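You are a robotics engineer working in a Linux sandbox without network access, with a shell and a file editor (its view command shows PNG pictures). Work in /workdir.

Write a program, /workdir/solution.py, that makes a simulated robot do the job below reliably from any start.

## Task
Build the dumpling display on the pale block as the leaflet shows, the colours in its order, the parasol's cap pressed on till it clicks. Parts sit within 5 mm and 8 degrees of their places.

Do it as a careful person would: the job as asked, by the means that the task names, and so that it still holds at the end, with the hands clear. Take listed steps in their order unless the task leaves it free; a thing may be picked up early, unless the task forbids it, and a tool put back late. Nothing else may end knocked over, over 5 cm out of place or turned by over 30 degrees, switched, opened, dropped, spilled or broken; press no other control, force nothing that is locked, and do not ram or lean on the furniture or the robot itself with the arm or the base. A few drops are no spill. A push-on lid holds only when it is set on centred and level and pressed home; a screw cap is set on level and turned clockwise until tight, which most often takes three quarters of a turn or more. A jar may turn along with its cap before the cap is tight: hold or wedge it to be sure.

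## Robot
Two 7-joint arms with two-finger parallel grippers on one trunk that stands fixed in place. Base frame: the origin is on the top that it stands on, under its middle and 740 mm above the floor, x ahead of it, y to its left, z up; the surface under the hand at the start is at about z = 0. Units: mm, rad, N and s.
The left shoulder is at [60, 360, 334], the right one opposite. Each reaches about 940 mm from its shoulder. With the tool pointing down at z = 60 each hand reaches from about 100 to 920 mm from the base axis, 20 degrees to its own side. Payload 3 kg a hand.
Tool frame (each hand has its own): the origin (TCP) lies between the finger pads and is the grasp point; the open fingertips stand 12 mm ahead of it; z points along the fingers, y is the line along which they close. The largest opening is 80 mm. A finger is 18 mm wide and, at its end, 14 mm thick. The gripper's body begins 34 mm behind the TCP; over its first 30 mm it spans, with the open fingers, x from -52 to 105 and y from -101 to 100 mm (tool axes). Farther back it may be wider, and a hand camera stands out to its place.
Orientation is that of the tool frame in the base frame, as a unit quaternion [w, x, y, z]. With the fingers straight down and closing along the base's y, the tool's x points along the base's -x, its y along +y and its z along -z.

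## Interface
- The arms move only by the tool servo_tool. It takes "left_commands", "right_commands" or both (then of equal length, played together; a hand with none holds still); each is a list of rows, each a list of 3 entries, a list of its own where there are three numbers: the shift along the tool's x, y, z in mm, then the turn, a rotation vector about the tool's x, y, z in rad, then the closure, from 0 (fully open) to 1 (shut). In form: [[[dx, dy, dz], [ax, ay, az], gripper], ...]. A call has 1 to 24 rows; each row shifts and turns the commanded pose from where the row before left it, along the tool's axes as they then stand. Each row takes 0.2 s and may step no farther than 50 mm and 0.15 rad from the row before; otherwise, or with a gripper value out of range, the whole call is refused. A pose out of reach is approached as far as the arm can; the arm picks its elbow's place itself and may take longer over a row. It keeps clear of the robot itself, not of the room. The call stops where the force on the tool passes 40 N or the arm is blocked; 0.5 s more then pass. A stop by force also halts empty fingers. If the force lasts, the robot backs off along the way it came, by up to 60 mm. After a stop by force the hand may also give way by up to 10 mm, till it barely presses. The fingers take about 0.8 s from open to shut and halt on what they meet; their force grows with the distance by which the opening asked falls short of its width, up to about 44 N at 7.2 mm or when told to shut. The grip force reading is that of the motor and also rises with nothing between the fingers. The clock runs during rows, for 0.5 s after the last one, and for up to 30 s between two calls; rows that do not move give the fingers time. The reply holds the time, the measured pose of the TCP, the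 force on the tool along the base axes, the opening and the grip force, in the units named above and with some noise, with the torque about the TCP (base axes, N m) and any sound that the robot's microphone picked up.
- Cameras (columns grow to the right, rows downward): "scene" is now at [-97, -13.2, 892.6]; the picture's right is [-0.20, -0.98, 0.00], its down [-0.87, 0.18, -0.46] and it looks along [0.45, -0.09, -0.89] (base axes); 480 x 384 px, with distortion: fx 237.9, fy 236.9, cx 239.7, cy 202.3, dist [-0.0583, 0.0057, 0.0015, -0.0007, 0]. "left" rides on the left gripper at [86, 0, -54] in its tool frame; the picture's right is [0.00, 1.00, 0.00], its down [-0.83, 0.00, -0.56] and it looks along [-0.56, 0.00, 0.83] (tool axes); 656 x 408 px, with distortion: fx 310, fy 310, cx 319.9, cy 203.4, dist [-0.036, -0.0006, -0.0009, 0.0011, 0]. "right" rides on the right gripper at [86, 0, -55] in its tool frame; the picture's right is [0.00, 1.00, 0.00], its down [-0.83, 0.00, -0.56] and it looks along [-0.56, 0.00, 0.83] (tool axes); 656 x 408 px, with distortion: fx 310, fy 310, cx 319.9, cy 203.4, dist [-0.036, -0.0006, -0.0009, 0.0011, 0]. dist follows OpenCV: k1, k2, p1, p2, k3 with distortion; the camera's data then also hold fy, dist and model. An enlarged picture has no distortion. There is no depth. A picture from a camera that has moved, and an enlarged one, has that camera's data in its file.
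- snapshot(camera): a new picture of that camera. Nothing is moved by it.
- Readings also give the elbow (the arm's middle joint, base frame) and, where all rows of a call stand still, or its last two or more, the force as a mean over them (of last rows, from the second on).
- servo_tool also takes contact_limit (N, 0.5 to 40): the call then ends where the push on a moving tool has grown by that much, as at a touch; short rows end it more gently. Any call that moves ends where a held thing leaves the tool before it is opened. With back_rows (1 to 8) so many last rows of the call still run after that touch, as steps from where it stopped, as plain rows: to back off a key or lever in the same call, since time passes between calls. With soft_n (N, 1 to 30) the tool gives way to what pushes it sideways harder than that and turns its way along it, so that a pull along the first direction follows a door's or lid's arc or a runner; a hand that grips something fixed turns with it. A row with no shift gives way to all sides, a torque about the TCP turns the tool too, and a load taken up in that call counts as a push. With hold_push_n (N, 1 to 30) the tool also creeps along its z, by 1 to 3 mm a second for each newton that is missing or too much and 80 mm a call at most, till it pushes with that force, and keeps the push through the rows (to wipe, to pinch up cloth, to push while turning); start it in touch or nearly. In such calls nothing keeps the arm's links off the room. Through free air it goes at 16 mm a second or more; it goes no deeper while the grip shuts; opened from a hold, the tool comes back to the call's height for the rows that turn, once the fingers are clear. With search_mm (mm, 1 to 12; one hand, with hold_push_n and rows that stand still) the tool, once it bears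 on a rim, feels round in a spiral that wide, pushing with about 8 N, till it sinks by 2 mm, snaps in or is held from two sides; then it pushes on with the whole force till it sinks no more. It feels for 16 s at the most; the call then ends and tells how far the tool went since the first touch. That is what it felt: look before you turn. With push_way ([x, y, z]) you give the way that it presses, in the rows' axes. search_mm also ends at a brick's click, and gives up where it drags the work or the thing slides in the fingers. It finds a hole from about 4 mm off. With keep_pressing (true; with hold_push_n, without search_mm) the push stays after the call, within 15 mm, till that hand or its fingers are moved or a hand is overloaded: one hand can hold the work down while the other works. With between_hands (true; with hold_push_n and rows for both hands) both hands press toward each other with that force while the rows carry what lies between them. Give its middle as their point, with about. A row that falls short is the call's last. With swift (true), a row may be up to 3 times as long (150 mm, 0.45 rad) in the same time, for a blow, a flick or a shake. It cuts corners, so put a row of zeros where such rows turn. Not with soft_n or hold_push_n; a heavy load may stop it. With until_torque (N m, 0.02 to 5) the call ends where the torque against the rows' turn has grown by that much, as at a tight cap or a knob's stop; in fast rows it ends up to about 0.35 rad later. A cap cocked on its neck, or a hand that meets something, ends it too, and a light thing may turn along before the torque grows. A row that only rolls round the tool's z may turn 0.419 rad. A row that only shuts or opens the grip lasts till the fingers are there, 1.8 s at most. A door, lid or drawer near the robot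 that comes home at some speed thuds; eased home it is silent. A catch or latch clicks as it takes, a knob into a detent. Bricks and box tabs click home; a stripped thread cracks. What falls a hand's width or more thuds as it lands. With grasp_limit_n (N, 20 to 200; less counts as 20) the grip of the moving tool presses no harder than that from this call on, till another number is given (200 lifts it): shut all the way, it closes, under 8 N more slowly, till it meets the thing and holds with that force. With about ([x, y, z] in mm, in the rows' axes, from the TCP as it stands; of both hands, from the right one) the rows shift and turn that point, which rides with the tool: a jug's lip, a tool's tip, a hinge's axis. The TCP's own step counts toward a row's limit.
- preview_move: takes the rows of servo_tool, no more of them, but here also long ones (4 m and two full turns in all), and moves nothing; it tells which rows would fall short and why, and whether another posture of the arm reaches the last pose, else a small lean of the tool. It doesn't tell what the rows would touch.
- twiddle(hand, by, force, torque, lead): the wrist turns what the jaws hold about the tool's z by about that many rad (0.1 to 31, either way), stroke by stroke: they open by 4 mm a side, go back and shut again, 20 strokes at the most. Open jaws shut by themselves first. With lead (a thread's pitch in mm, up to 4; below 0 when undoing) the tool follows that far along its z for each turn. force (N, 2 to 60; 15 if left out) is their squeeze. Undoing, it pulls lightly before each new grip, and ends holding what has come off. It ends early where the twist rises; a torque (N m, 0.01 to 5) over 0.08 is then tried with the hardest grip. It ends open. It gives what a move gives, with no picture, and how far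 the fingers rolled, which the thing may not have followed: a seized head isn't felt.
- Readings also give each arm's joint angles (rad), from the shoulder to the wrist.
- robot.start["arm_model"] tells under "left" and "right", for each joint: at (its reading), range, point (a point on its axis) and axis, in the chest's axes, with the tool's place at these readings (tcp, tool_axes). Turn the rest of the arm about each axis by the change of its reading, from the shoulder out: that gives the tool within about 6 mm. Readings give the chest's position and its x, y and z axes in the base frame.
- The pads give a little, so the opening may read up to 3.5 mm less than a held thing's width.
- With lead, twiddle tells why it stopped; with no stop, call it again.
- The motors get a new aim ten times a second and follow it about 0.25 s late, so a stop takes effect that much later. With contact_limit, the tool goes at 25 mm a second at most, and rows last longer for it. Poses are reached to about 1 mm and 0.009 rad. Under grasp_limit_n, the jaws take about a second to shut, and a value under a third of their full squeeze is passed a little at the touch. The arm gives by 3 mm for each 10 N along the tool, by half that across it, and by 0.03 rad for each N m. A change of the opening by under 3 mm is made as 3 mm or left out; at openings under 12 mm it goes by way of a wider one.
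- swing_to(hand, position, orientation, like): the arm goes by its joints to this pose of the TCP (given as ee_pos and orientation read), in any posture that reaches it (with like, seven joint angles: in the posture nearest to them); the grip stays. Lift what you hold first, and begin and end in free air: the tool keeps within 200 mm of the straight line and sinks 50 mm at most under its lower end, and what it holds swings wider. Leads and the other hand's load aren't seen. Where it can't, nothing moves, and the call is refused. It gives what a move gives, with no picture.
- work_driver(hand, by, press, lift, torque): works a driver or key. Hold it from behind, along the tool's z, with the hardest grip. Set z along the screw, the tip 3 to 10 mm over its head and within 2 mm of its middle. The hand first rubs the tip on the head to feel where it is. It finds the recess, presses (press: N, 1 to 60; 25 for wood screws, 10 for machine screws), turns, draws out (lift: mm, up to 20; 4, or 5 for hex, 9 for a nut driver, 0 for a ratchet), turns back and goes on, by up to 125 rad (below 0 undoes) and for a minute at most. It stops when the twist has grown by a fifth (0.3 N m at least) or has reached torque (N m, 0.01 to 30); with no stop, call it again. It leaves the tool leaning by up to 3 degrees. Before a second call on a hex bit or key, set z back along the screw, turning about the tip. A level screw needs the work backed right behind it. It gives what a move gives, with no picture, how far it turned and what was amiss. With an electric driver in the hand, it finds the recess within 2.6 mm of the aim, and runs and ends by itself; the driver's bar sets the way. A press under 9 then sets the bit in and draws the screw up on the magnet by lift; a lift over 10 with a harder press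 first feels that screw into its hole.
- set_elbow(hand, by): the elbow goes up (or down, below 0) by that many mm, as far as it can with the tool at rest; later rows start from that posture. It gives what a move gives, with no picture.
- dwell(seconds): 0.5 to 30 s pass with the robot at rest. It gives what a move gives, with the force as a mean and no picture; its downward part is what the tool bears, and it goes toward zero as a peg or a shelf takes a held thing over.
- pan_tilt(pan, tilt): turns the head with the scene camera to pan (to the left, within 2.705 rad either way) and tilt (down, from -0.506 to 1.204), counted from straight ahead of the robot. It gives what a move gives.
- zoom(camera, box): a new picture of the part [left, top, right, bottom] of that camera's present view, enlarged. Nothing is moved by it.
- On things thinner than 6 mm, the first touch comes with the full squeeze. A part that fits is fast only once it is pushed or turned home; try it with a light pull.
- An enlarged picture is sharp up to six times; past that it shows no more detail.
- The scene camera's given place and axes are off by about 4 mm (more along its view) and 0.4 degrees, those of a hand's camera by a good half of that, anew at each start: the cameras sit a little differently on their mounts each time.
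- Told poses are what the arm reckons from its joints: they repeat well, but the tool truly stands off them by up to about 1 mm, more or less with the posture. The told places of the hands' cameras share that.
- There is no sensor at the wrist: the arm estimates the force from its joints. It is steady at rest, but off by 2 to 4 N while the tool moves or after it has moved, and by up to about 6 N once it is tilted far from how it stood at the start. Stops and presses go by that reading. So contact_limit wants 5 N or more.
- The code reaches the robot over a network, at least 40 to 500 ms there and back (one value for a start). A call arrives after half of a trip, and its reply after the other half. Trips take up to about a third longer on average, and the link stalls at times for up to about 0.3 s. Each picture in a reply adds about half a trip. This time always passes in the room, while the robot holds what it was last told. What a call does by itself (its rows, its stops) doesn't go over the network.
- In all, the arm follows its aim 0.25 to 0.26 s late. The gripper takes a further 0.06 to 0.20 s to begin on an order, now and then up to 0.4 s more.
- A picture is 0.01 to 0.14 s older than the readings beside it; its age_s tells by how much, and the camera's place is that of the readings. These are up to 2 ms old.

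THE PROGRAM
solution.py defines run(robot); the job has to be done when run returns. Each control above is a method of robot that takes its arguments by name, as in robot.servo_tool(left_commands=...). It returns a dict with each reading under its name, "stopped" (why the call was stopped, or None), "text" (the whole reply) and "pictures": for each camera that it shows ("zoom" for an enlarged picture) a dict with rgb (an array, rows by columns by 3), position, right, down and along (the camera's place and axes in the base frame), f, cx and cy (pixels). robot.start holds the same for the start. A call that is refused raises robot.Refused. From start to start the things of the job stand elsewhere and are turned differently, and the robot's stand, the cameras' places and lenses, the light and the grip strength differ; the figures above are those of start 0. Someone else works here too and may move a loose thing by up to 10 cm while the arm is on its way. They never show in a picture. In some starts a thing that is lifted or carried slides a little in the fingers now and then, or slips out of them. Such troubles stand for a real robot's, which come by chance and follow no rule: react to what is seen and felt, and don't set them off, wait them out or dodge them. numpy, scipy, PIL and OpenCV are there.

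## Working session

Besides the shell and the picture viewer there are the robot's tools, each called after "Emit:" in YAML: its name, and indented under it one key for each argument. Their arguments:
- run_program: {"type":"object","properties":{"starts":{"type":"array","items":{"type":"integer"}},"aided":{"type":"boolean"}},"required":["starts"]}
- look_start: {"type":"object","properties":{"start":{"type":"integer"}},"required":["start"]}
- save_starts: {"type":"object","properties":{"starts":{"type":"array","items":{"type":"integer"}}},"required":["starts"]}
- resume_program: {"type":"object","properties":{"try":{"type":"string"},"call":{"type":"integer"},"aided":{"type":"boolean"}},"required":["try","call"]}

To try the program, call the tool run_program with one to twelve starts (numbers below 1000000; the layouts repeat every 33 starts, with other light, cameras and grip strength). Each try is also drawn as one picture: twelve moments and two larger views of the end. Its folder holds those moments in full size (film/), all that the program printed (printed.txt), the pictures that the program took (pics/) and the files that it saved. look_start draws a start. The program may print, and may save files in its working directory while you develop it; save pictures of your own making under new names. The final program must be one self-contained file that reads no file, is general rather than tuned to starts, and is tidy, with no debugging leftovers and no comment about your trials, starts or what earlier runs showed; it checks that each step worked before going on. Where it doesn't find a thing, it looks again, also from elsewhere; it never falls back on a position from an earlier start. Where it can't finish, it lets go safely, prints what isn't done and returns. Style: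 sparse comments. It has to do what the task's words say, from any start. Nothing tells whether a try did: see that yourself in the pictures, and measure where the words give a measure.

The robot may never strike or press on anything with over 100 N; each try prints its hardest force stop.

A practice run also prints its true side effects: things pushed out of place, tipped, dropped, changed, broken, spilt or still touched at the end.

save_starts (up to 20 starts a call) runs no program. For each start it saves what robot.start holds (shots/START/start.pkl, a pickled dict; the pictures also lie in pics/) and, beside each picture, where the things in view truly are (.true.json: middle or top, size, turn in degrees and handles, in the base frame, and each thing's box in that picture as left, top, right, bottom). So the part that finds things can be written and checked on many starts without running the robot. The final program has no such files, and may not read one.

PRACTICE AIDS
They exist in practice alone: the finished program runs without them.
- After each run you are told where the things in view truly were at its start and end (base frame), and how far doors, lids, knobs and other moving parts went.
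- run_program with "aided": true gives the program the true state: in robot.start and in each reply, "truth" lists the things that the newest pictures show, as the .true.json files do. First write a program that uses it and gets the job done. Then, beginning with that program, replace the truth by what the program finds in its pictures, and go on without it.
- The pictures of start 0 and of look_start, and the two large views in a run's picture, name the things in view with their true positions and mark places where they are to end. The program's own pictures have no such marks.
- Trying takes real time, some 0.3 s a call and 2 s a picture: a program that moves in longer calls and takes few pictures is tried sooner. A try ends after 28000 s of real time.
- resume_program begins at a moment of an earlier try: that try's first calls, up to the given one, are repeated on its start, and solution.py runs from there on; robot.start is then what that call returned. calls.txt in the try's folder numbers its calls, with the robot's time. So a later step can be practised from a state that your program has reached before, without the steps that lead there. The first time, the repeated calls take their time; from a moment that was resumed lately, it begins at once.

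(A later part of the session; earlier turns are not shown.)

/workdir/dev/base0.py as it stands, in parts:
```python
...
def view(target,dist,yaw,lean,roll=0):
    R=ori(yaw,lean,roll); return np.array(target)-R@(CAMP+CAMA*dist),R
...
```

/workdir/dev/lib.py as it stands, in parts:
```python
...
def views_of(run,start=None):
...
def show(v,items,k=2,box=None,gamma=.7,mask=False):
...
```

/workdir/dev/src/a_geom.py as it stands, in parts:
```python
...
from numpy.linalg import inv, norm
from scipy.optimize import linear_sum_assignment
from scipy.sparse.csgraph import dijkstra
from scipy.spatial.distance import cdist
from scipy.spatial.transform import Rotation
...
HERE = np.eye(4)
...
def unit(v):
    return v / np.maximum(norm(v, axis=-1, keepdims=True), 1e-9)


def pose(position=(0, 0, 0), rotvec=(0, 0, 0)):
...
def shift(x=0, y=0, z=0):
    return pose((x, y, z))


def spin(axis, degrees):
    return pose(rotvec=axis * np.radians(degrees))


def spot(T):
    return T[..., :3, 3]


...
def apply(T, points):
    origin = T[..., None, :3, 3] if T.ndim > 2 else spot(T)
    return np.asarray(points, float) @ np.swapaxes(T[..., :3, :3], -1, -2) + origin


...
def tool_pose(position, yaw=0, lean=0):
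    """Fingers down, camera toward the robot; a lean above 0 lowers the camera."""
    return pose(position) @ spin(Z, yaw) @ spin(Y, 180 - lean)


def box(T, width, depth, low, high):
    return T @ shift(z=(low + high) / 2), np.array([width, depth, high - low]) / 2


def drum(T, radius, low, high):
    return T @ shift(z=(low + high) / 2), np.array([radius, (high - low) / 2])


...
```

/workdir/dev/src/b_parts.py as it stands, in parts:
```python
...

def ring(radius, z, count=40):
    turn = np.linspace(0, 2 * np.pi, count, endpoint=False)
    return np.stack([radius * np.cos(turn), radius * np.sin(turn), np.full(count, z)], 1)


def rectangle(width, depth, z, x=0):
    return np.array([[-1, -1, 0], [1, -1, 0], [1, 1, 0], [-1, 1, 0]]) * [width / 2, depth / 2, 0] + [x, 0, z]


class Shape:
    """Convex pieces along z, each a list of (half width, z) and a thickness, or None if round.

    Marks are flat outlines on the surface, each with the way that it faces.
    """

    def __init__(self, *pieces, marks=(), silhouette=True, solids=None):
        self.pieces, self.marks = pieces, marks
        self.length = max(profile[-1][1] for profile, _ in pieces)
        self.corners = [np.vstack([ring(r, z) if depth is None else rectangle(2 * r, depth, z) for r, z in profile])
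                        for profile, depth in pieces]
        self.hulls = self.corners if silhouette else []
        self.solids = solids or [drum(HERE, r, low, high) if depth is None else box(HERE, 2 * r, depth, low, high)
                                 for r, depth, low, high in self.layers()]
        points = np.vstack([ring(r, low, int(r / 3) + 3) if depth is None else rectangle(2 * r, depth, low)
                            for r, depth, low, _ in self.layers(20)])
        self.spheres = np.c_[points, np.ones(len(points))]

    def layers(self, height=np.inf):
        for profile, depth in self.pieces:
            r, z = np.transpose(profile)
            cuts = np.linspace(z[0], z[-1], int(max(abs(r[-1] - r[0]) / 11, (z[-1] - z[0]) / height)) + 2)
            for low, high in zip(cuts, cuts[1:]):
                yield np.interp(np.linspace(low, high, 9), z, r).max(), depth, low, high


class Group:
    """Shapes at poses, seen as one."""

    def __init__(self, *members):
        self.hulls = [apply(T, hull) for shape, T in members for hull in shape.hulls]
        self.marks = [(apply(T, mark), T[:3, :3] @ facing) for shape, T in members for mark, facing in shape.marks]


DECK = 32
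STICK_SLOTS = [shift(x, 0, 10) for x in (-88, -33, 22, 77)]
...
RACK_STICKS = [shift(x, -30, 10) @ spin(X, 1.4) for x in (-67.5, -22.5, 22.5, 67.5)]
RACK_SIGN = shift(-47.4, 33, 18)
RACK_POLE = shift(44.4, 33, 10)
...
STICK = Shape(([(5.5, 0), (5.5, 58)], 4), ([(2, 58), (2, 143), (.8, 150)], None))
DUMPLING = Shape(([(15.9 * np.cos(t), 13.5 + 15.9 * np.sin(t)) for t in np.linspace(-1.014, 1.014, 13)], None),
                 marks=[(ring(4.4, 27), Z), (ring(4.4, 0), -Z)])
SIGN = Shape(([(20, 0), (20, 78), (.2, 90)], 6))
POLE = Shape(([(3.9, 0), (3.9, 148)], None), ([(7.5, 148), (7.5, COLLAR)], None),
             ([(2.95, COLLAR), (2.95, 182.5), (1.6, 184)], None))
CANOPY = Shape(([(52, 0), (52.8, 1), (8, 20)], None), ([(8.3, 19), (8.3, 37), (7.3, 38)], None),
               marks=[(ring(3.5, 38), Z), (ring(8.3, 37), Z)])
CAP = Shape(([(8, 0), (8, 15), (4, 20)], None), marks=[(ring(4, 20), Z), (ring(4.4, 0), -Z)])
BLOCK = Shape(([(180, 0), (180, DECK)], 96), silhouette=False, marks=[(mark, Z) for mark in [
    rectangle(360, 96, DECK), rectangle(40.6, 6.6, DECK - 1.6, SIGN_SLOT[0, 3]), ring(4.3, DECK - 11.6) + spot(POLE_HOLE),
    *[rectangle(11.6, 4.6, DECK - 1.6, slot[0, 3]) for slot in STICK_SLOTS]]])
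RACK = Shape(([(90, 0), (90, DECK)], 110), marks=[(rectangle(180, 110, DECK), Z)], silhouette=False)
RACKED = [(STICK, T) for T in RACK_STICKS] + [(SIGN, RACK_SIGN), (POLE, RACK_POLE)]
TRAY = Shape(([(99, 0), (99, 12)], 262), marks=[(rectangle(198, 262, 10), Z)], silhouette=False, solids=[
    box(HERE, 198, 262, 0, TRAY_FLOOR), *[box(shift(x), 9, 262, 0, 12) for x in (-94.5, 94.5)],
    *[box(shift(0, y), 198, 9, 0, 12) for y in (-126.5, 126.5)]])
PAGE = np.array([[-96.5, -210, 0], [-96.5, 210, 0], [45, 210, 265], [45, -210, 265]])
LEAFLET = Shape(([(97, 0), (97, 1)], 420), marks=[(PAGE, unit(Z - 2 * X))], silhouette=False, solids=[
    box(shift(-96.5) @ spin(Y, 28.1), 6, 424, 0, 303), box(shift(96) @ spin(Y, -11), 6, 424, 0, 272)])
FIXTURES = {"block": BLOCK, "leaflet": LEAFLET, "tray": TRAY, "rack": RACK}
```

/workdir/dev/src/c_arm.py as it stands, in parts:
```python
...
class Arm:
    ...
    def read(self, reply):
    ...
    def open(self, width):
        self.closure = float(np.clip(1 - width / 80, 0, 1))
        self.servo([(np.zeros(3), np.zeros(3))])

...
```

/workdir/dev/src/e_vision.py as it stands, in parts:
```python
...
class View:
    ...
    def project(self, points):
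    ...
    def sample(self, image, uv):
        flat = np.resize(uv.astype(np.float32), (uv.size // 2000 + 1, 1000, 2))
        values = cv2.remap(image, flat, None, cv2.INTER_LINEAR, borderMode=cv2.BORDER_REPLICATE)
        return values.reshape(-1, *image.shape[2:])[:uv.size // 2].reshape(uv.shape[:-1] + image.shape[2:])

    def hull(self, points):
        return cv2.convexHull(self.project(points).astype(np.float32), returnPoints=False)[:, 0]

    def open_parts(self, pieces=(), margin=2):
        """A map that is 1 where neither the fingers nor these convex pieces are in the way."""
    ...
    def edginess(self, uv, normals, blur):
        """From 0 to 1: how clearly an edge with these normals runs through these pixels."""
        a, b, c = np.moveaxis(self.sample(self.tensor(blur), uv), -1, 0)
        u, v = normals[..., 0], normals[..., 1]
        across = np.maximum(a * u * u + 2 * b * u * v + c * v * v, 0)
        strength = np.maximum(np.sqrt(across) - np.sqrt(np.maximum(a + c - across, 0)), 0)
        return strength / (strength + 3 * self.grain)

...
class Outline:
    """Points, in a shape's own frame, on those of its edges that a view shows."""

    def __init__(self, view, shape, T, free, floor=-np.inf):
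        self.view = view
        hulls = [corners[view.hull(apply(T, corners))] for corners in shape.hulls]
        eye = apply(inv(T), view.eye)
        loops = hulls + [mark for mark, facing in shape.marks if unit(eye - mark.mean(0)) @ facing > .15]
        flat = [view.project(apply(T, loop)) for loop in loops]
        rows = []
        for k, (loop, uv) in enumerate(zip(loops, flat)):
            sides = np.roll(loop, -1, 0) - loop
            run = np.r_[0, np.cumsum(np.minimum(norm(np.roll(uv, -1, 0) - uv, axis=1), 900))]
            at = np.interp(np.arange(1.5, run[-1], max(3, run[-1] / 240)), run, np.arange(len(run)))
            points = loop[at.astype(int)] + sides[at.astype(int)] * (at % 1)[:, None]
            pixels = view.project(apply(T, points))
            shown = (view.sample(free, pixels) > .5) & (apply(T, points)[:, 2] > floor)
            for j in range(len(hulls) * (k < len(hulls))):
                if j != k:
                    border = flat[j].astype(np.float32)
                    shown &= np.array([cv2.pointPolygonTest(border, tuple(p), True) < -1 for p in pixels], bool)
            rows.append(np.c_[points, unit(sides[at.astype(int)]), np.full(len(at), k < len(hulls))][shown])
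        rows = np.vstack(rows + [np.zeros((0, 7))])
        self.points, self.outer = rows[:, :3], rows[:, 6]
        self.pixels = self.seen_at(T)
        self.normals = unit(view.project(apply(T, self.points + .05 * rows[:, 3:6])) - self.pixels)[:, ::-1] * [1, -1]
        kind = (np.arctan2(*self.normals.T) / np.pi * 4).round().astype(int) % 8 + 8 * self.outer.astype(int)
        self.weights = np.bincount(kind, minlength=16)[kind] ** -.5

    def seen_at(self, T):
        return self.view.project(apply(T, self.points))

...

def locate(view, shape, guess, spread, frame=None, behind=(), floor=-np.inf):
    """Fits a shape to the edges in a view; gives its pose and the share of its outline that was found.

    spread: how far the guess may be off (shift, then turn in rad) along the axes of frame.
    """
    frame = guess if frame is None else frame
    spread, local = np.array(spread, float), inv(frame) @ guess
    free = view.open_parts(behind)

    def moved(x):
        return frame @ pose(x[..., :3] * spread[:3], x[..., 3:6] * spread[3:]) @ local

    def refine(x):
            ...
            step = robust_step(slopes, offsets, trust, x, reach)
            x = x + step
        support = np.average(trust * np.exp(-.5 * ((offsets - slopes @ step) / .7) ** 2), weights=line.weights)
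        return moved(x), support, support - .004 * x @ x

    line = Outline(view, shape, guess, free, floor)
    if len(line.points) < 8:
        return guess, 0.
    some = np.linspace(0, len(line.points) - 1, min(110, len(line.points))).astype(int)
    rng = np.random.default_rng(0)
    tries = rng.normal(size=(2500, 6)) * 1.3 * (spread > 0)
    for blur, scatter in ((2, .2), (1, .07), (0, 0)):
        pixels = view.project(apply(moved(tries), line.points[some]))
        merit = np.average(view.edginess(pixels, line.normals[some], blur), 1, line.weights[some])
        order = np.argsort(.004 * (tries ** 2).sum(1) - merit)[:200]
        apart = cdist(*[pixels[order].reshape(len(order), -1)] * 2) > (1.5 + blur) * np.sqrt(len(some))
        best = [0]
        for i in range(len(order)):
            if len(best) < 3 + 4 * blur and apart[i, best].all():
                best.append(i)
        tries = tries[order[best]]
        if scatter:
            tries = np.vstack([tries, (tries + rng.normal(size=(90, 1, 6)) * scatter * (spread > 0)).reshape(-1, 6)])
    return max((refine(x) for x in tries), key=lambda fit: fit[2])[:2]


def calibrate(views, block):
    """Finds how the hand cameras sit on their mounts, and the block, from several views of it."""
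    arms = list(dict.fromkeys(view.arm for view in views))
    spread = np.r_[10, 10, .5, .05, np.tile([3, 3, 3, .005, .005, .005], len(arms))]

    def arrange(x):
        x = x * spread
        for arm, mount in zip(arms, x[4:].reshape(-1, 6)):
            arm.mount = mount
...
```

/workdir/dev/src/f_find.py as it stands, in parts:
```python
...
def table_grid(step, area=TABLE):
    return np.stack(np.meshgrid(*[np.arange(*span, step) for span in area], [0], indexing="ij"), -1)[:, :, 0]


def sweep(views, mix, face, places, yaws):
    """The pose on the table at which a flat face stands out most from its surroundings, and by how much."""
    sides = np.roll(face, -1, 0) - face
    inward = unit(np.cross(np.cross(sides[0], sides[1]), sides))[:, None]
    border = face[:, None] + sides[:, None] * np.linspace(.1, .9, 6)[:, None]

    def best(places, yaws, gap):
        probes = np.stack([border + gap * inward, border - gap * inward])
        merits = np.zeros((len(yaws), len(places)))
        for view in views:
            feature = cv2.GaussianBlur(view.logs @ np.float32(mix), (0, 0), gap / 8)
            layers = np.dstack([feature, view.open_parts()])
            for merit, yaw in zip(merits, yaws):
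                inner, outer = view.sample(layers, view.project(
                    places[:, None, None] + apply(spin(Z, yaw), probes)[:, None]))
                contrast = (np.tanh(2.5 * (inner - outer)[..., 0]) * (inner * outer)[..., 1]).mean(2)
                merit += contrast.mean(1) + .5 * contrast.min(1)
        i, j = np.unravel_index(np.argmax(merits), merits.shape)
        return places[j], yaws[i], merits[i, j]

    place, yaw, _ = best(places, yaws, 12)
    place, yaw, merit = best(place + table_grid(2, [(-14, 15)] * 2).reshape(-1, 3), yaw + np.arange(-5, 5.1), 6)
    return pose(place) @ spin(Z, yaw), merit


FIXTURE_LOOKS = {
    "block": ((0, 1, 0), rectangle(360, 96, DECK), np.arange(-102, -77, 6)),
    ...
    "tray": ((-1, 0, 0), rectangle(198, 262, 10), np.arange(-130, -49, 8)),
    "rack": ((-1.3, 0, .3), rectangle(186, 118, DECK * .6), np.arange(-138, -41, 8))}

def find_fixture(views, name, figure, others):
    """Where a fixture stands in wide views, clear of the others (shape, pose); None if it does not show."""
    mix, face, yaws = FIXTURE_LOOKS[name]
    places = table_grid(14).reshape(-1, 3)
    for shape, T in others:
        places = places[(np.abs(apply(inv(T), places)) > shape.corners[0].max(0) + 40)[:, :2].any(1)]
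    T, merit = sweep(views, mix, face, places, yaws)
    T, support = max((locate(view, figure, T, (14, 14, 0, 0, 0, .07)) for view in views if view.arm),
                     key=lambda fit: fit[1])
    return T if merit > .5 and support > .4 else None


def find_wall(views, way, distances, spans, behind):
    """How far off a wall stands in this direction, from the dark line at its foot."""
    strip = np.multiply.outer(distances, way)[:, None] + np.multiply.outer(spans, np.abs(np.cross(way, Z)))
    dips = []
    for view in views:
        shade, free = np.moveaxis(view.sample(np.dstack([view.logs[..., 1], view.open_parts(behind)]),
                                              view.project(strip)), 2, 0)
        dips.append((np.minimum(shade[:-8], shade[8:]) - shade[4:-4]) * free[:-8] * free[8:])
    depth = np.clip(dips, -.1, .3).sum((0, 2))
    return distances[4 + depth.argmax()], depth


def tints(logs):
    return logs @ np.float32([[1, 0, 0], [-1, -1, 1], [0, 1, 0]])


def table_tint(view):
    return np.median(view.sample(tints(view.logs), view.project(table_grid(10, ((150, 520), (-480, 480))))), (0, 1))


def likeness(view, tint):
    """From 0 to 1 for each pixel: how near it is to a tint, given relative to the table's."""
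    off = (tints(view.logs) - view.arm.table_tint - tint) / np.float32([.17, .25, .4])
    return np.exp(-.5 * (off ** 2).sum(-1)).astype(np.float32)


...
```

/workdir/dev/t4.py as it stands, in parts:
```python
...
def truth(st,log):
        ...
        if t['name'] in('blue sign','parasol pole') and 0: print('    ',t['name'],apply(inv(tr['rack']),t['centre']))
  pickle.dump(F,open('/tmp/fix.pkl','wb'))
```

```bash
cd /workdir; python3 - <<'E'
def sub(f,a,b,new):
    s=open(f).read(); i=s.index(a); j=s.index(b,i) if b else len(s); open(f,'w').write(s[:i]+new+s[j:])
def rep(f,a,new):
    s=open(f).read(); assert a in s,(f,a); open(f,'w').write(s.replace(a,new))
A,B,C,D,E_,F=[f'dev/src/{n}.py' for n in 'a_geom b_parts c_arm d_plan e_vision f_find'.split()]
rep(A,"from scipy.optimize import linear_sum_assignment\n","")
rep(A,"from scipy.spatial.distance","from scipy.spatial import ConvexHull\nfrom scipy.spatial.distance")
sub(B,'class Shape:','    def layers','''class Figure:
    """What there is to see of a thing: convex hulls, and flat marks with the way that they face."""

    def __init__(self, hulls, marks):
        self.hulls, self.marks = hulls, marks
        self.planes = [np.unique(ConvexHull(hull).equations.round(5), axis=0) for hull in hulls]

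    def hides(self, points, eye):
        hidden = np.zeros(len(points), bool)
        for planes in self.planes:
            out = points @ planes[:, :3].T + planes[:, 3] + .4
            rise = (eye - points) @ planes[:, :3].T + 1e-9
            hidden |= np.where(rise < 0, -out / rise, 0).max(1) < np.where(rise > 0, -out / rise, 1).min(1)
        return hidden


def group(*members):
    """Shapes at poses, seen as one figure."""
    return Figure([apply(T, hull) for shape, T in members for hull in shape.hulls],
                  [(apply(T, mark), T[:3, :3] @ facing) for shape, T in members for mark, facing in shape.marks])


class Shape(Figure):
    """Convex pieces along z, each a list of (half width, z) and a thickness, or None if round."""

    def __init__(self, *pieces, marks=(), silhouette=True, solids=None):
        self.pieces = pieces
        self.length = max(profile[-1][1] for profile, _ in pieces)
        self.corners = [np.vstack([ring(r, z) if depth is None else rectangle(2 * r, depth, z) for r, z in profile])
                        for profile, depth in pieces]
        super().__init__(self.corners if silhouette else [], marks)
        self.solids = solids or [drum(HERE, r, low, high) if depth is None else box(HERE, 2 * r, depth, low, high)
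                                 for r, depth, low, high in self.layers()]
        points = np.vstack([ring(r, low, int(r / 3) + 3) if depth is None else rectangle(2 * r, depth, low)
                            for r, depth, low, _ in self.layers(20)])
        self.spheres = np.c_[points, np.ones(len(points))]

''')
sub(B,'class Group:','DECK = 32','')
rep(B,"def ring(radius, z, count=40)","def ring(radius, z, count=32)")
rep(B,"np.linspace(-1.014, 1.014, 13)","np.linspace(-1.014, 1.014, 11)")
rep(B,"RACKED = [(STICK, T) for T in RACK_STICKS] + [(SIGN, RACK_SIGN), (POLE, RACK_POLE)]\n","")
sub(B,'FIXTURES = ',None,'''FIXTURES = {"block": BLOCK, "leaflet": LEAFLET, "tray": TRAY, "rack": RACK}


class Grasp:
    """A tool pose in a part's frame, the width between the pads, and how much it is to be avoided."""

    def __init__(self, tool, width, bias):
        self.tool, self.width, self.bias = tool, width, bias
        self.opening = width + (20 if width < 20 else 12)


class Kind:
    """A sort of part: its tint against the table's, its grasps, the turns that leave it as it is, its ways to rest."""

    def __init__(self, name, shape, tint, grasps, turn, rests, peek=0):
        self.name, self.shape, self.tint, self.grasps, self.rests, self.peek = name, shape, tint, grasps, rests, peek
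        self.turns = np.array([spin(Z, yaw) for yaw in range(0, 360, turn)])


def lying(shape, height, step):
    return [shift(z=height) @ spin(Z, yaw) @ spin(X, 90) @ shift(z=-shape.length / 2) for yaw in range(0, 360, step)]


def cap_grasp(lean):
    """The pads' lowest corner stays just clear of the table where the cap lies."""
    out = 12 * abs(np.sin(np.radians(lean))) + 9 * np.cos(np.radians(lean)) - 6
    return Grasp(tool_pose((-np.sign(lean) * out, 0, 14), 0, lean), 16, abs(lean) / 90)


LEANS = [0, *[side * lean for lean in (15, 30, 45, 60, 75, 90) for side in (1, -1)]]
STICKS = Kind("stick", STICK, (-.05, -.03, .15), [
    Grasp(tool_pose((0, 0, 134), yaw, lean), 4, abs(lean) / 12 + .3 * (yaw != 90))
    for yaw in range(0, 180, 15) for lean in LEANS], 180, lying(STICK, 2, 6))
SIGNS = Kind("sign", SIGN, (-.45, 1, -.8), [
    Grasp(tool_pose((x, 0, 74), yaw, lean), 6, abs(lean) / 25 + abs(x) / 20)
    for yaw in (0, 180) for lean in LEANS for x in (-8, 0, 8)] + [
    Grasp(tool_pose((0, 0, 70), yaw, lean), 40, abs(lean) / 25) for yaw in (90, 270) for lean in LEANS],
    360, lying(SIGN, 3, 10))
POLES = Kind("pole", POLE, (-.15, .25, -1.2), [Grasp(tool_pose((0, 0, 168), 0, lean), 6, abs(lean) / 12) for lean in LEANS],
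             15, lying(POLE, 6, 6))
CANOPIES = Kind("canopy", CANOPY, (.9, .35, -.7), [
    Grasp(tool_pose((0, 0, 33.5), 0, lean), 16.6, abs(lean) / 12) for lean in LEANS[:7]], 15, [HERE], peek=62)
CAPS = Kind("cap", CAP, (.1, -.6, -.4), [cap_grasp(lean) for lean in LEANS], 15, [HERE, *lying(CAP, 8, 30)])
DUMPLINGS = {colour: Kind(colour + " dumpling", DUMPLING, tint, [
    Grasp(tool_pose((0, 0, 13.5), 0, lean) @ shift(z=-back), 31, abs(lean) / 12 + back / 8)
    for lean in LEANS for back in (4, 7.5)], 15, [HERE, *lying(DUMPLING, 15.9, 30)[:6]])
    for colour, tint in [("green", (-.44, -.35, .28)), ("brown", (.24, .13, -.45)), ("white", (-.23, .3, .57)),
                         ("yellow", (-.08, -.65, .38)), ("pink", (.15, .43, .15))]}


''')
rep(B,"               marks=[(ring(3.5, 38), Z), (ring(8.3, 37), Z)])","               marks=[(ring(3.5, 38), Z)])")
sub(E_,'    def __init__(self, view, shape, T, free','    def seen_at','''    def __init__(self, view, figure, T, free, floor=-np.inf):
        self.view = view
        eye = apply(inv(T), view.eye)
        loops = [hull[view.hull(apply(T, hull))] for hull in figure.hulls]
        loops += [mark for mark, facing in figure.marks if unit(eye - mark.mean(0)) @ facing > .15]
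        rows = [np.zeros((0, 7))]
        for k, loop in enumerate(loops):
            uv, sides = view.project(apply(T, loop)), np.roll(loop, -1, 0) - loop
            run = np.r_[0, np.cumsum(np.minimum(norm(np.roll(uv, -1, 0) - uv, axis=1), 900))]
            side, share = np.divmod(np.interp(np.arange(1.5, run[-1], max(3, run[-1] / 200)), run, np.arange(len(run))), 1)
            side = side.astype(int)
            rows.append(np.c_[loop[side] + sides[side] * share[:, None], unit(sides[side]), np.full(len(side), k)])
        rows = np.vstack(rows)
        places = apply(T, rows[:, :3])
        rows = rows[(view.sample(free, view.project(places)) > .5) & (places[:, 2] > floor)]
        rows = rows[~figure.hides(rows[:, :3], eye)]
        self.points, self.outer = rows[:, :3], rows[:, 6] < len(figure.hulls)
        self.pixels = self.seen_at(T)
        self.normals = unit(view.project(apply(T, self.points + .05 * rows[:, 3:6])) - self.pixels)[:, ::-1] * [1, -1]
        sort = (np.arctan2(*self.normals.T) / np.pi * 4).round().astype(int) % 8 + 8 * rows[:, 6].astype(int)
        self.weights = np.bincount(sort, minlength=1)[sort] ** -.5

''')
sub(E_,'    some = np.linspace(0, len(line.points) - 1, min(110','def calibrate','''    some = np.linspace(0, len(line.points) - 1, min(110, len(line.points))).astype(int)
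    swing = norm(line.seen_at(moved(np.eye(6))) - line.pixels, axis=2).mean(1) + 1e-6
    rng = np.random.default_rng(0)
    tries = rng.normal(size=(2500, 6)) * 1.3 * (spread > 0)
    for blur in (8, 4, 2, 1, 0):
        if blur > max(2, swing.max() / 4):
            continue
        pixels = view.project(apply(moved(tries), line.points[some]))
        merit = np.average(view.edginess(pixels, line.normals[some], blur), 1, line.weights[some])
        order = np.argsort(.004 * (tries ** 2).sum(1) - merit)[:200]
        apart = cdist(*[pixels[order].reshape(len(order), -1)] * 2) > (1.5 + blur) * np.sqrt(len(some))
        best = [0]
        for i in range(len(order)):
            if len(best) < min(3 + 4 * blur, 11) and apart[i, best].all():
                best.append(i)
        tries = tries[order[best]]
        if blur:
            scatter = np.minimum(.4, .7 * blur / swing) * (spread > 0)
            tries = np.vstack([tries, (tries + rng.normal(size=(90, 1, 6)) * scatter).reshape(-1, 6)])
    return max((refine(x) for x in tries), key=lambda fit: fit[2])[:2]


''')
s=open(E_).read(); i=s.index('def locate'); j=s.index('def calibrate'); s=s[:i]+s[i:j].replace('view, shape','view, figure').replace('Fits a shape','Fits a figure')+s[j:]; open(E_,'w').write(s)
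rep(E_,"def locate(view, figure, guess, spread, frame=None, behind=(), floor=-np.inf):","def locate(view, figure, guess, spread, frame=None, behind=(), floor=-np.inf):")
sub(F,'def likeness',None,'''TINT_SPREAD = np.float32([.17, .25, .4])


def tint_gap(view, logs, tint):
    return norm((tints(logs) - view.arm.table_tint - np.float32(tint)) / TINT_SPREAD, axis=-1)


def core(shape, points):
    return points * [.55, .55, .8] + Z * shape.length * .1


def has_tint(view, kind, T, behind=()):
    """Whether the part at this pose has its kind's tint, and no dumpling of another colour is more like it."""
    line = Outline(view, kind.shape, T, view.open_parts(behind))
    if line.outer.sum() < 8:
        return False
    logs = np.median(view.sample(view.logs, view.project(apply(T, core(kind.shape, line.points[line.outer])))), 0)
    rivals = [rival for rival in DUMPLINGS.values() if rival.shape is kind.shape]
    return tint_gap(view, logs, kind.tint) <= min([3, *[tint_gap(view, logs, rival.tint) for rival in rivals]])


def scan(view, kind, places, behind):
    """Likely spots of a loose part in a view from above: for each its merit and its likeliest poses."""
    like = np.exp(-.5 * tint_gap(view, view.logs, kind.tint) ** 2) * view.open_parts(behind, 0)
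    middle = apply(kind.rests[0], Z * kind.shape.length / 2)
    places = places[view.sample(cv2.dilate(like, np.ones((9, 9))), view.project(places + middle)) > .25]
    merits = np.zeros((len(places), len(kind.rests)))
    for merit, rest in zip(merits.T, kind.rests):
        line = Outline(view, kind.shape, pose(view.eye * [1, 1, 0]) @ rest, np.ones_like(like))
        some = np.flatnonzero(line.outer)[::max(1, line.outer.sum() // 20)]
        rim, inside = (view.project(places[:, None] + apply(rest, points))
                       for points in (line.points[some], core(kind.shape, line.points[some])))
        merit += view.edginess(rim, line.normals[some], 0).mean(1) ** 2 * view.sample(like, inside).mean(1)
    spots = []
    while len(places) and len(spots) < 8 and merits.max() > .02:
        i = merits.max(1).argmax()
        spots.append((merits[i].max(), [pose(places[i]) @ kind.rests[j] for j in np.argsort(-merits[i])[:13]]))
        merits[norm(places - places[i], axis=1) < max(22, kind.shape.length / 2)] = 0
    return spots


''')
E
sed -i 's/Group(/group(/g' /tmp/t.py
cat > /tmp/t.py <<'E'
from dev.t4 import *
RACKED = [(STICK, T) for T in RACK_STICKS] + [(SIGN, RACK_SIGN), (POLE, RACK_POLE)]
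FF={}; TT={}
for run,st in [(14,0),(14,1),(14,2)]+[(15,s) for s in SURV]:
    get,V,arms,log=views_of(run,st); vs=[get(i) for i in (5,6,7)]; tr,th=truth(st,log); t0=time.time()
    F={}
    for n in FIXTURES: F[n]=find_fixture(vs,n,group((RACK,HERE),*RACKED) if n=='rack' else FIXTURES[n],[(FIXTURES[k],T) for k,T in F.items()])
    FF[st]=F
    behind=[apply(F['leaflet'],PAGE)]
    w,d=find_wall(vs[1:],-Y,np.arange(480,800,4),np.arange(150,600,10),behind); b,e=find_wall(vs[1:],X,np.arange(F['leaflet'][0,3]+60,F['leaflet'][0,3]+260,4),np.arange(-520,520,10),behind)
    print(st,'ra',six(inv(tr['rack'])@F['rack'])[[0,1,5]].round(0),'w',w+round(F['block'][1,3]),'b',round(b-F['leaflet'][0,3]),round(b-F['block'][0,3]),e.max().round(1),end=' | ')
    for v in vs[1:]: v.arm.table_tint=table_tint(v)
    places=table_grid(2.5).reshape(-1,3); behind+=[apply(F['rack']@T,c) for sh,T in RACKED for c in sh.corners]
    for c,k in DUMPLINGS.items():
        sp=scan(vs[1],k,places+Z*4,behind); m=np.array([s[0] for s in sp]); P=np.array([apply(s[1][0],Z*13.5) for s in sp]); B=np.array([t['centre'] for t in th if c in t['name']]); ok=cdist(P,B).min(1)<14
        print(c[0],f'{m[ok].min():.2f}/{max([0,*m[~ok]]):.2f}'.replace('0.','.'),end=' ')
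    for k in (CAPS,CANOPIES):
        sp=scan(vs[2],k,places,behind); T=sp[0][1][0]; print(k.name,spot(T)[:2].round(),np.round([s[0] for s in sp[:3]],2),end=' '); F[k.name]=T
    print(round(time.time()-t0)); F['wall']=w; F['back']=b
    v=vs[2]
    for k,T in ((CAPS,F['cap']),(CANOPIES,F['canopy']),(STICKS,F['rack']@RACK_STICKS[3]),(SIGNS,F['rack']@RACK_SIGN),(POLES,F['rack']@RACK_POLE)):
        for v in ([vs[2]] if k in (CAPS,CANOPIES) else [get(8 if run==15 else 9)]):
            if k not in (CAPS,CANOPIES): T=locate(v,k.shape,T,(2,2,0,.02,.02,0),floor=32)[0]
            line=Outline(v,k.shape,T,v.open_parts(),32 if T[2,3]>9 and k is not CAPS else -9)
            if line.outer.sum()>5: TT.setdefault(k.name,[]).append(tints(np.median(v.sample(v.logs,v.project(apply(T,core(k.shape,line.points[line.outer])))),0))-v.arm.table_tint)
for k,t in TT.items(): print(k,np.median(t,0),np.std(t,0))
pickle.dump(FF,open('/tmp/fix.pkl','wb'))
E
python3 - < /tmp/t.py
```

```text
0 ra [ 4. -1. -1.] w 601 b 152 396 1.7 | g .34/.00 b .53/.08 w .42/.21 y .42/.02 p .27/.10 cap [ 540. -326.] [0.18 0.06 0.06] canopy [ 190. -362.] [0.23] 9
1 ra [ 2. -1. -1.] w 604 b 92 359 1.0 | g .45/.02 b .51/.06 w .28/.14 y .44/.04 p .29/.18 cap [ 590. -208.] [0.17 0.05 0.05] canopy [ 255. -412.] [0.17] 8
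2 ra [2. 5. 0.] w 597 b 144 391 5.5 | g .33/.02 b .52/.08 w .46/.20 y .41/.03 p .27/.11 cap [ 370. -536.] [0.15 0.05 0.04] canopy [ 192. -228.] [0.29] 8
4 ra [-1. -3.  1.] w 602 b 120 389 3.6 | g .34/.09 b .42/.06 w .45/.14 y .32/.00 p .23/.17 cap [ 245. -376.] [0.14 0.06 0.05] canopy [ 212. -215.] [0.28] 9
5 ra [ 2. -0.  0.] w 604 b 116 388 14.6 | g .40/.02 b .56/.09 w .57/.15 y .47/.04 p .35/.14 cap [ 385. -142.] [0.2  0.07 0.07] canopy [140. -72.] [0.25 0.03] 8
8 ra [-4.  0. -1.] w 598 b 140 385 11.5 | g .32/.00 b .50/.08 w .51/.14 y .46/.03 p .27/.10 cap [ 348. -348.] [0.23 0.07 0.06] canopy [ 190. -468.] [0.14] 8Traceback (most recent call last):
  File "<stdin>", line 11, in <module>
ValueError: matmul: Input operand 1 does not have enough dimensions (has 0, gufunc core with signature (n?,k),(k,m?)->(n?,m?) requires 1)
```

```bash
cd /workdir; python3 - <<'E'
f='dev/src/f_find.py'; s=open(f).read()
s=s.replace('''    T, support = max((locate(view, figure, T, (14, 14, 0, 0, 0, .07)) for view in views if view.arm),
                     key=lambda fit: fit[1])''','''    fits = [locate(view, figure, T, (14, 14, 0, 0, 0, .07), floor=FIXTURES[name].length - 3) for view in views if view.arm]
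    T, support = max(fits, key=lambda fit: fit[1])''')
open(f,'w').write(s)
s=open('/tmp/t.py').read()
s=s.replace("sp=scan(vs[2],k,places,behind); T=sp[0][1][0];","sp=scan(vs[2],k,places,behind); T=sp[0][1][0]; ims.append(show(vs[2],[(k.shape,T)],k=2 if k is CANOPIES else 3,box='auto'));").replace("FF={};","ims=[];FF={};")+"\nmont(ims,'/tmp/a.png',10)"
open('/tmp/t.py','w').write(s)
E
python3 - < /tmp/t.py
```

```text
0 ra [-3.  3.  0.] w 601 b 152 396 1.7 | g .34/.00 b .53/.08 w .42/.21 y .42/.02 p .27/.10 cap [ 540. -326.] [0.18 0.06 0.06] canopy [ 190. -362.] [0.23] 8
1 ra [ 5. -1. -1.] w 604 b 92 359 1.0 | g .45/.02 b .51/.05 w .28/.14 y .44/.04 p .29/.18 cap [ 590. -208.] [0.17 0.05 0.05] canopy [ 255. -412.] [0.17] 8
2 ra [2. 6. 0.] w 597 b 144 391 5.5 | g .33/.02 b .52/.08 w .46/.20 y .41/.03 p .27/.11 cap [ 370. -536.] [0.15 0.05 0.04] canopy [ 192. -228.] [0.29] 8
4 ra [-2. -3.  1.] w 602 b 120 389 3.6 | g .34/.09 b .42/.06 w .45/.14 y .32/.00 p .23/.17 cap [ 245. -376.] [0.14 0.06 0.05] canopy [ 212. -215.] [0.28] 8
5 ra [-4.  5. -0.] w 604 b 116 388 14.6 | g .40/.02 b .56/.09 w .57/.15 y .47/.04 p .35/.14 cap [ 385. -142.] [0.2  0.07 0.07] canopy [140. -72.] [0.25 0.03] 8
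8 ra [ 2. -1. -0.] w 598 b 140 385 11.5 | g .32/.00 b .50/.08 w .51/.14 y .46/.03 p .27/.10 cap [ 348. -348.] [0.23 0.07 0.06] canopy [ 190. -468.] [0.14] 9Traceback (most recent call last):
  File "<stdin>", line 11, in <module>
ValueError: matmul: Input operand 1 does not have enough dimensions (has 0, gufunc core with signature (n?,k),(k,m?)->(n?,m?) requires 1)
```

View /tmp/a.png

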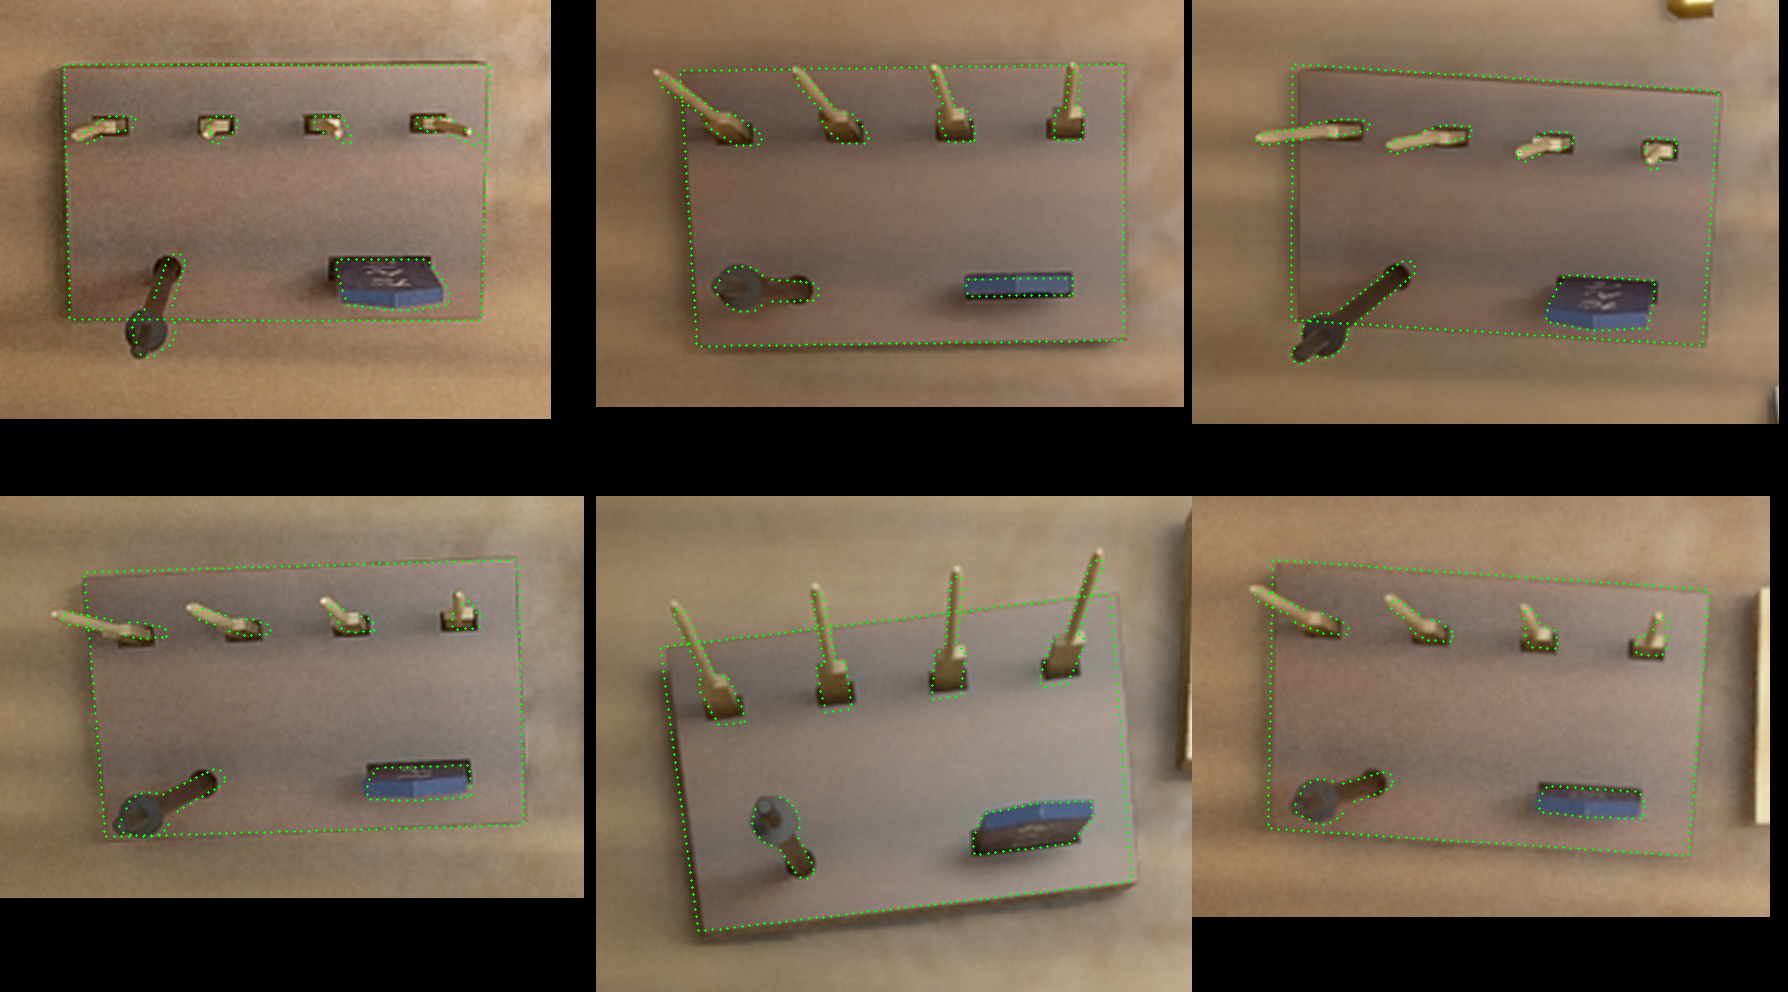

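```bash
cd /workdir; python3 - <<'E'
f='dev/src/f_find.py'; s=open(f).read()
s=s.replace("    return T if merit > .5 and support > .4 else None","    if name=='rack': print(round(merit,1),round(support,2),end=' ')\n    return T if merit > .5 and support > .3 else None")
open(f,'w').write(s)
f='dev/src/b_parts.py'; s=open(f).read()
s=s.replace("RACK = Shape(([(90, 0), (90, DECK)], 110), marks=[(rectangle(180, 110, DECK), Z)], silhouette=False)","""RACK = Shape(([(90, 0), (90, DECK)], 110), silhouette=False, marks=[(mark, Z) for mark in [
    rectangle(180, 110, DECK), *[rectangle(14.8, 7.8, DECK) + spot(slot) * [1, 1, 0] for slot in RACK_STICKS]]])""")
open(f,'w').write(s)
E
python3 - < /tmp/t.py
```

```text
1.1 0.73 0 ra [-3.  3.  0.] w 601 b 152 396 1.7 | g .34/.00 b .53/.08 w .42/.21 y .42/.02 p .27/.10 cap [ 540. -326.] [0.18 0.06 0.06] canopy [ 190. -362.] [0.23] 8
0.9 0.61 1 ra [ 2. -1. -1.] w 604 b 92 359 1.0 | g .45/.02 b .51/.05 w .28/.14 y .44/.04 p .29/.18 cap [ 590. -208.] [0.17 0.05 0.05] canopy [ 255. -412.] [0.17] 8
1.1 0.68 2 ra [2. 6. 0.] w 597 b 144 391 5.5 | g .33/.02 b .52/.08 w .46/.20 y .41/.03 p .27/.11 cap [ 370. -536.] [0.15 0.05 0.04] canopy [ 192. -228.] [0.29] 8
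1.1 0.65 4 ra [-1. -3.  1.] w 602 b 120 389 3.6 | g .34/.09 b .42/.06 w .45/.14 y .32/.00 p .23/.17 cap [ 245. -376.] [0.14 0.06 0.05] canopy [ 212. -215.] [0.28] 8
1.3 0.66 5 ra [-4.  5. -0.] w 604 b 116 388 14.6 | g .40/.02 b .56/.09 w .57/.15 y .47/.04 p .35/.14 cap [ 385. -142.] [0.2  0.07 0.07] canopy [140. -72.] [0.25 0.03] 8
1.0 0.64 8 ra [-2.  0. -0.] w 598 b 140 385 11.5 | g .32/.00 b .50/.08 w .51/.14 y .46/.03 p .27/.10 cap [ 348. -348.] [0.23 0.07 0.06] canopy [ 190. -468.] [0.14] 9
0.8 0.33 10 ra [-825.  144.   -3.] w 600 b 144 392 10.4 | g .45/.15 b .52/.07 w .37/.13 y .32/.00 p .18/.09 cap [ 640. -382.] [0.19 0.06 0.05] canopy [ 200. -182.] [0.34 0.02] 9
1.5 0.71 11 ra [-7. -1.  1.] w 605 b 116 387 19.7 | g .45/.02 b .61/.14 w .61/.15 y .47/.04 p .38/.09 cap [ 375. -320.] [0.24 0.11 0.09] canopy [ 328. -545.] [0.12 0.03] 10
1.2 0.56 14 ra [-1. -2.  1.] w 598 b 132 390 15.3 | g .39/.18 b .58/.06 w .33/.14 y .24/.00 p .20/.11 cap [ 476. -225.] [0.1  0.06 0.05] canopy [ 208. -360.] [0.21] 9
1.1 0.65 17 ra [-0.  1.  1.] w 598 b 120 387 5.4 | g .38/.00 b .52/.07 w .40/.16 y .44/.03 p .34/.19 cap [ 409. -125.] [0.06 0.05 0.05] canopy [ 122. -208.] [0.12] 9
0.9 0.7 20 ra [ 3. -4.  1.] w 605 b 196 389 6.8 | g .40/.02 b .53/.08 w .52/.13 y .41/.03 p .34/.14 cap [ 252. -128.] [0.21 0.08 0.06] canopy [ 205. -232.] [0.34 0.02] 10
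1.2 0.55 26 ra [ 1. -3.  0.] w 596 b 128 391 5.2 | g .34/.00 b .50/.06 w .34/.13 y .41/.03 p .26/.19 cap [ 180. -345.] [0.13 0.07 0.05] canopy [ 170. -168.] [0.28] 9
1.3 0.6 28 ra [-0.  0. -1.] w 603 b 132 387 4.7 | g .35/.10 b .45/.06 w .48/.14 y .26/.00 p .24/.15 cap [ 468. -121.] [0.12 0.06 0.05] canopy [ 212. -170.] [0.34 0.02] 9
1.3 0.66 30 ra [-6.  4.  1.] w 600 b 116 387 5.0 | g .40/.00 b .51/.07 w .41/.14 y .41/.00 p .30/.18 cap [ 212. -276.] [0.17 0.06 0.05] canopy [ 122. -105.] [0.18 0.02] 9
cap [ 0.1  -0.45 -0.4 ] [0.02 0.14 0.13]
canopy [ 0.95  0.16 -0.84] [0.05 0.04 0.16]
stick [ 0.01 -0.13 -0.32] [0.06 0.04 0.29]
sign [-0.35  0.68 -0.9 ] [0.06 0.03 0.11]
pole [ 0.02  0.06 -1.32] [0.09 0.1  0.36]
```

```bash
cd /workdir; python3 - <<'E'
def sub(f,a,b,new):
    s=open(f).read(); i=s.index(a); j=s.index(b,i) if b else len(s); open(f,'w').write(s[:i]+new+s[j:])
def rep(f,a,new):
    s=open(f).read(); assert a in s,(f,a); open(f,'w').write(s.replace(a,new))
F='dev/src/f_find.py'; B='dev/src/b_parts.py'
sub(F,'def sweep','FIXTURE_LOOKS','''def peaks(merits, places, apart, count):
    """Indices of the places with the best merits, no two of them near each other."""
    merits, best = merits.copy(), []
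    while len(best) < count and len(merits) and merits.max() > 0:
        best.append(merits.argmax())
        merits[norm(places - places[best[-1]], axis=1) < apart] = 0
    return best


def contrasts(views, mix, face, places, yaws, gap):
    """For each place and yaw, how much a flat face stands out from its surroundings in a mix of the colours."""
    sides = np.roll(face, -1, 0) - face
    inward = unit(np.cross(np.cross(sides[0], sides[1]), sides))[:, None]
    border = face[:, None] + sides[:, None] * np.linspace(.1, .9, 6)[:, None]
    probes = np.stack([border + gap * inward, border - gap * inward])
    merits = np.zeros((len(places), len(yaws)))
    for view in views:
        layers = np.dstack([cv2.GaussianBlur(view.logs @ np.float32(mix), (0, 0), gap / 8), view.open_parts()])
        for merit, yaw in zip(merits.T, yaws):
            inner, outer = view.sample(layers, view.project(places[:, None, None] + apply(spin(Z, yaw), probes)[:, None]))
            contrast = (np.tanh(2.5 * (inner - outer)[..., 0]) * (inner * outer)[..., 1]).mean(2)
            merit += contrast.mean(1) + .5 * contrast.min(1)
    return merits


''')
rep(F,'(-1.3, 0, .3)','(-2, 0, 1)')
sub(F,'    T, merit = sweep(views','def find_wall','''    merits = contrasts(views, mix, face, places, yaws, 12)
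    fits = []
    for i in peaks(merits.max(1) - max(.4, .6 * merits.max()), places, 60, 4):
        near = places[i] + table_grid(3, [(-15, 16)] * 2).reshape(-1, 3)
        turns = yaws[merits[i].argmax()] + np.arange(-6, 7, 1.5)
        fine = contrasts(views, mix, face, near, turns, 6)
        j, k = np.unravel_index(fine.argmax(), fine.shape)
        for view in views[1:]:
            T, support = locate(view, figure, pose(near[j]) @ spin(Z, turns[k]), (12, 12, 0, 0, 0, .06),
                                floor=FIXTURES[name].length - 3)
            fits.append(((support - .3) * fine.max(), T))
    score, T = max(fits, key=lambda fit: fit[0], default=(0, None))
    if name=='rack': print(np.round([f[0] for f in fits],2),end=' ')
    return T if score > .05 else None


''')
sub(F,'    spots = []\n',None,'''    best = peaks(merits.max(1) - .015, places, max(22, kind.shape.length / 2), 8)
    return [(merits[i].max(), [pose(places[i]) @ kind.rests[j] for j in np.argsort(-merits[i])[:13]]) for i in best]


''')
rep(B,'(.1, -.6, -.4)','(.1, -.48, -.38)'); rep(B,'(.9, .35, -.7)','(.95, .16, -.8)'); rep(B,'(-.45, 1, -.8)','(-.38, .75, -.9)'); rep(B,'(-.15, .25, -1.2)','(-.05, .15, -1.3)'); rep(B,'(-.05, -.03, .15)','(-.02, -.08, .05)')
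s=open('/tmp/t.py').read()
s=s.replace("for c,k in DUMPLINGS.items():","for c,k in {}.items():").replace("'w',w+round(F['block'][1,3]),'b',round(b-F['leaflet'][0,3]),round(b-F['block'][0,3]),e.max().round(1),","")
open('/tmp/t.py','w').write(s)
E
python3 - < /tmp/t.py | head -14
```

```text
[ 0.48  0.37  0.   -0.01] 0 ra [-3.  4.  1.] | cap [ 540. -326.] [0.2  0.11 0.11] canopy [ 190. -362.] [0.35 0.02 0.02] 6
[0.36 0.41] 1 ra [ 2. -1. -0.] | cap [ 581. -205.] [0.18 0.09 0.09] canopy [ 255. -415.] [0.25 0.02] 6
[ 0.37  0.18 -0.11 -0.09 -0.04 -0.01] 2 ra [2. 7. 1.] | cap [ 370. -536.] [0.15 0.06 0.05] canopy [ 192. -228.] [0.39 0.02 0.02] 6
[0.43 0.39] 4 ra [-1. -3.  1.] | cap [ 245. -376.] [0.16 0.09 0.08] canopy [ 212. -215.] [0.42 0.02 0.02] 7
[ 0.4   0.35 -0.07 -0.23 -0.02  0.08] 5 ra [-4.  5. -0.] | cap [ 385. -142.] [0.22 0.14 0.1 ] canopy [140. -72.] [0.32 0.03 0.02] 6
[ 0.52  0.35 -0.02  0.01] 8 ra [ 2. -1. -0.] | cap [ 348. -348.] [0.22 0.14 0.1 ] canopy [ 190. -468.] [0.22 0.02 0.02] 6
[ 0.15  0.24 -0.09  0.04 -0.07  0.03] 10 ra [-0.  3. -1.] | cap [ 640. -382.] [0.17 0.08 0.05] canopy [ 200. -182.] [0.46 0.03 0.02] 6
[0.56 0.54] 11 ra [-7. -1.  1.] | cap [ 375. -320.] [0.27 0.21 0.16] canopy [ 328. -545.] [0.22 0.03 0.03] 6
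[0.3  0.27] 14 ra [-1. -2.  1.] | cap [ 476. -225.] [0.16 0.06 0.06] canopy [ 208. -360.] [0.32 0.02] 6
[ 0.42  0.35 -0.02 -0.04] 17 ra [-0.  1.  1.] | cap [ 405. -129.] [0.1  0.08 0.07] canopy [ 122. -208.] [0.16] 6
[0.41 0.31 0.09 0.02] 20 ra [ 3. -4.  1.] | cap [ 272. -130.] [0.26 0.13 0.11] canopy [ 205. -232.] [0.53 0.04 0.04] 7
[ 0.3   0.22  0.03 -0.03 -0.1  -0.07 -0.   -0.04] 26 ra [ 1. -3.  1.] | cap [ 180. -345.] [0.14 0.1  0.1 ] canopy [ 170. -168.] [0.39 0.02 0.02] 7
[0.31 0.35] 28 ra [-0. -0. -0.] | cap [ 468. -121.] [0.17 0.1  0.09] canopy [ 212. -170.] [0.49 0.03 0.03] 6
[0.47 0.36] 30 ra [-6.  4.  1.] | cap [ 212. -276.] [0.19 0.13 0.08] canopy [ 122. -105.] [0.24 0.02 0.02] 6
```

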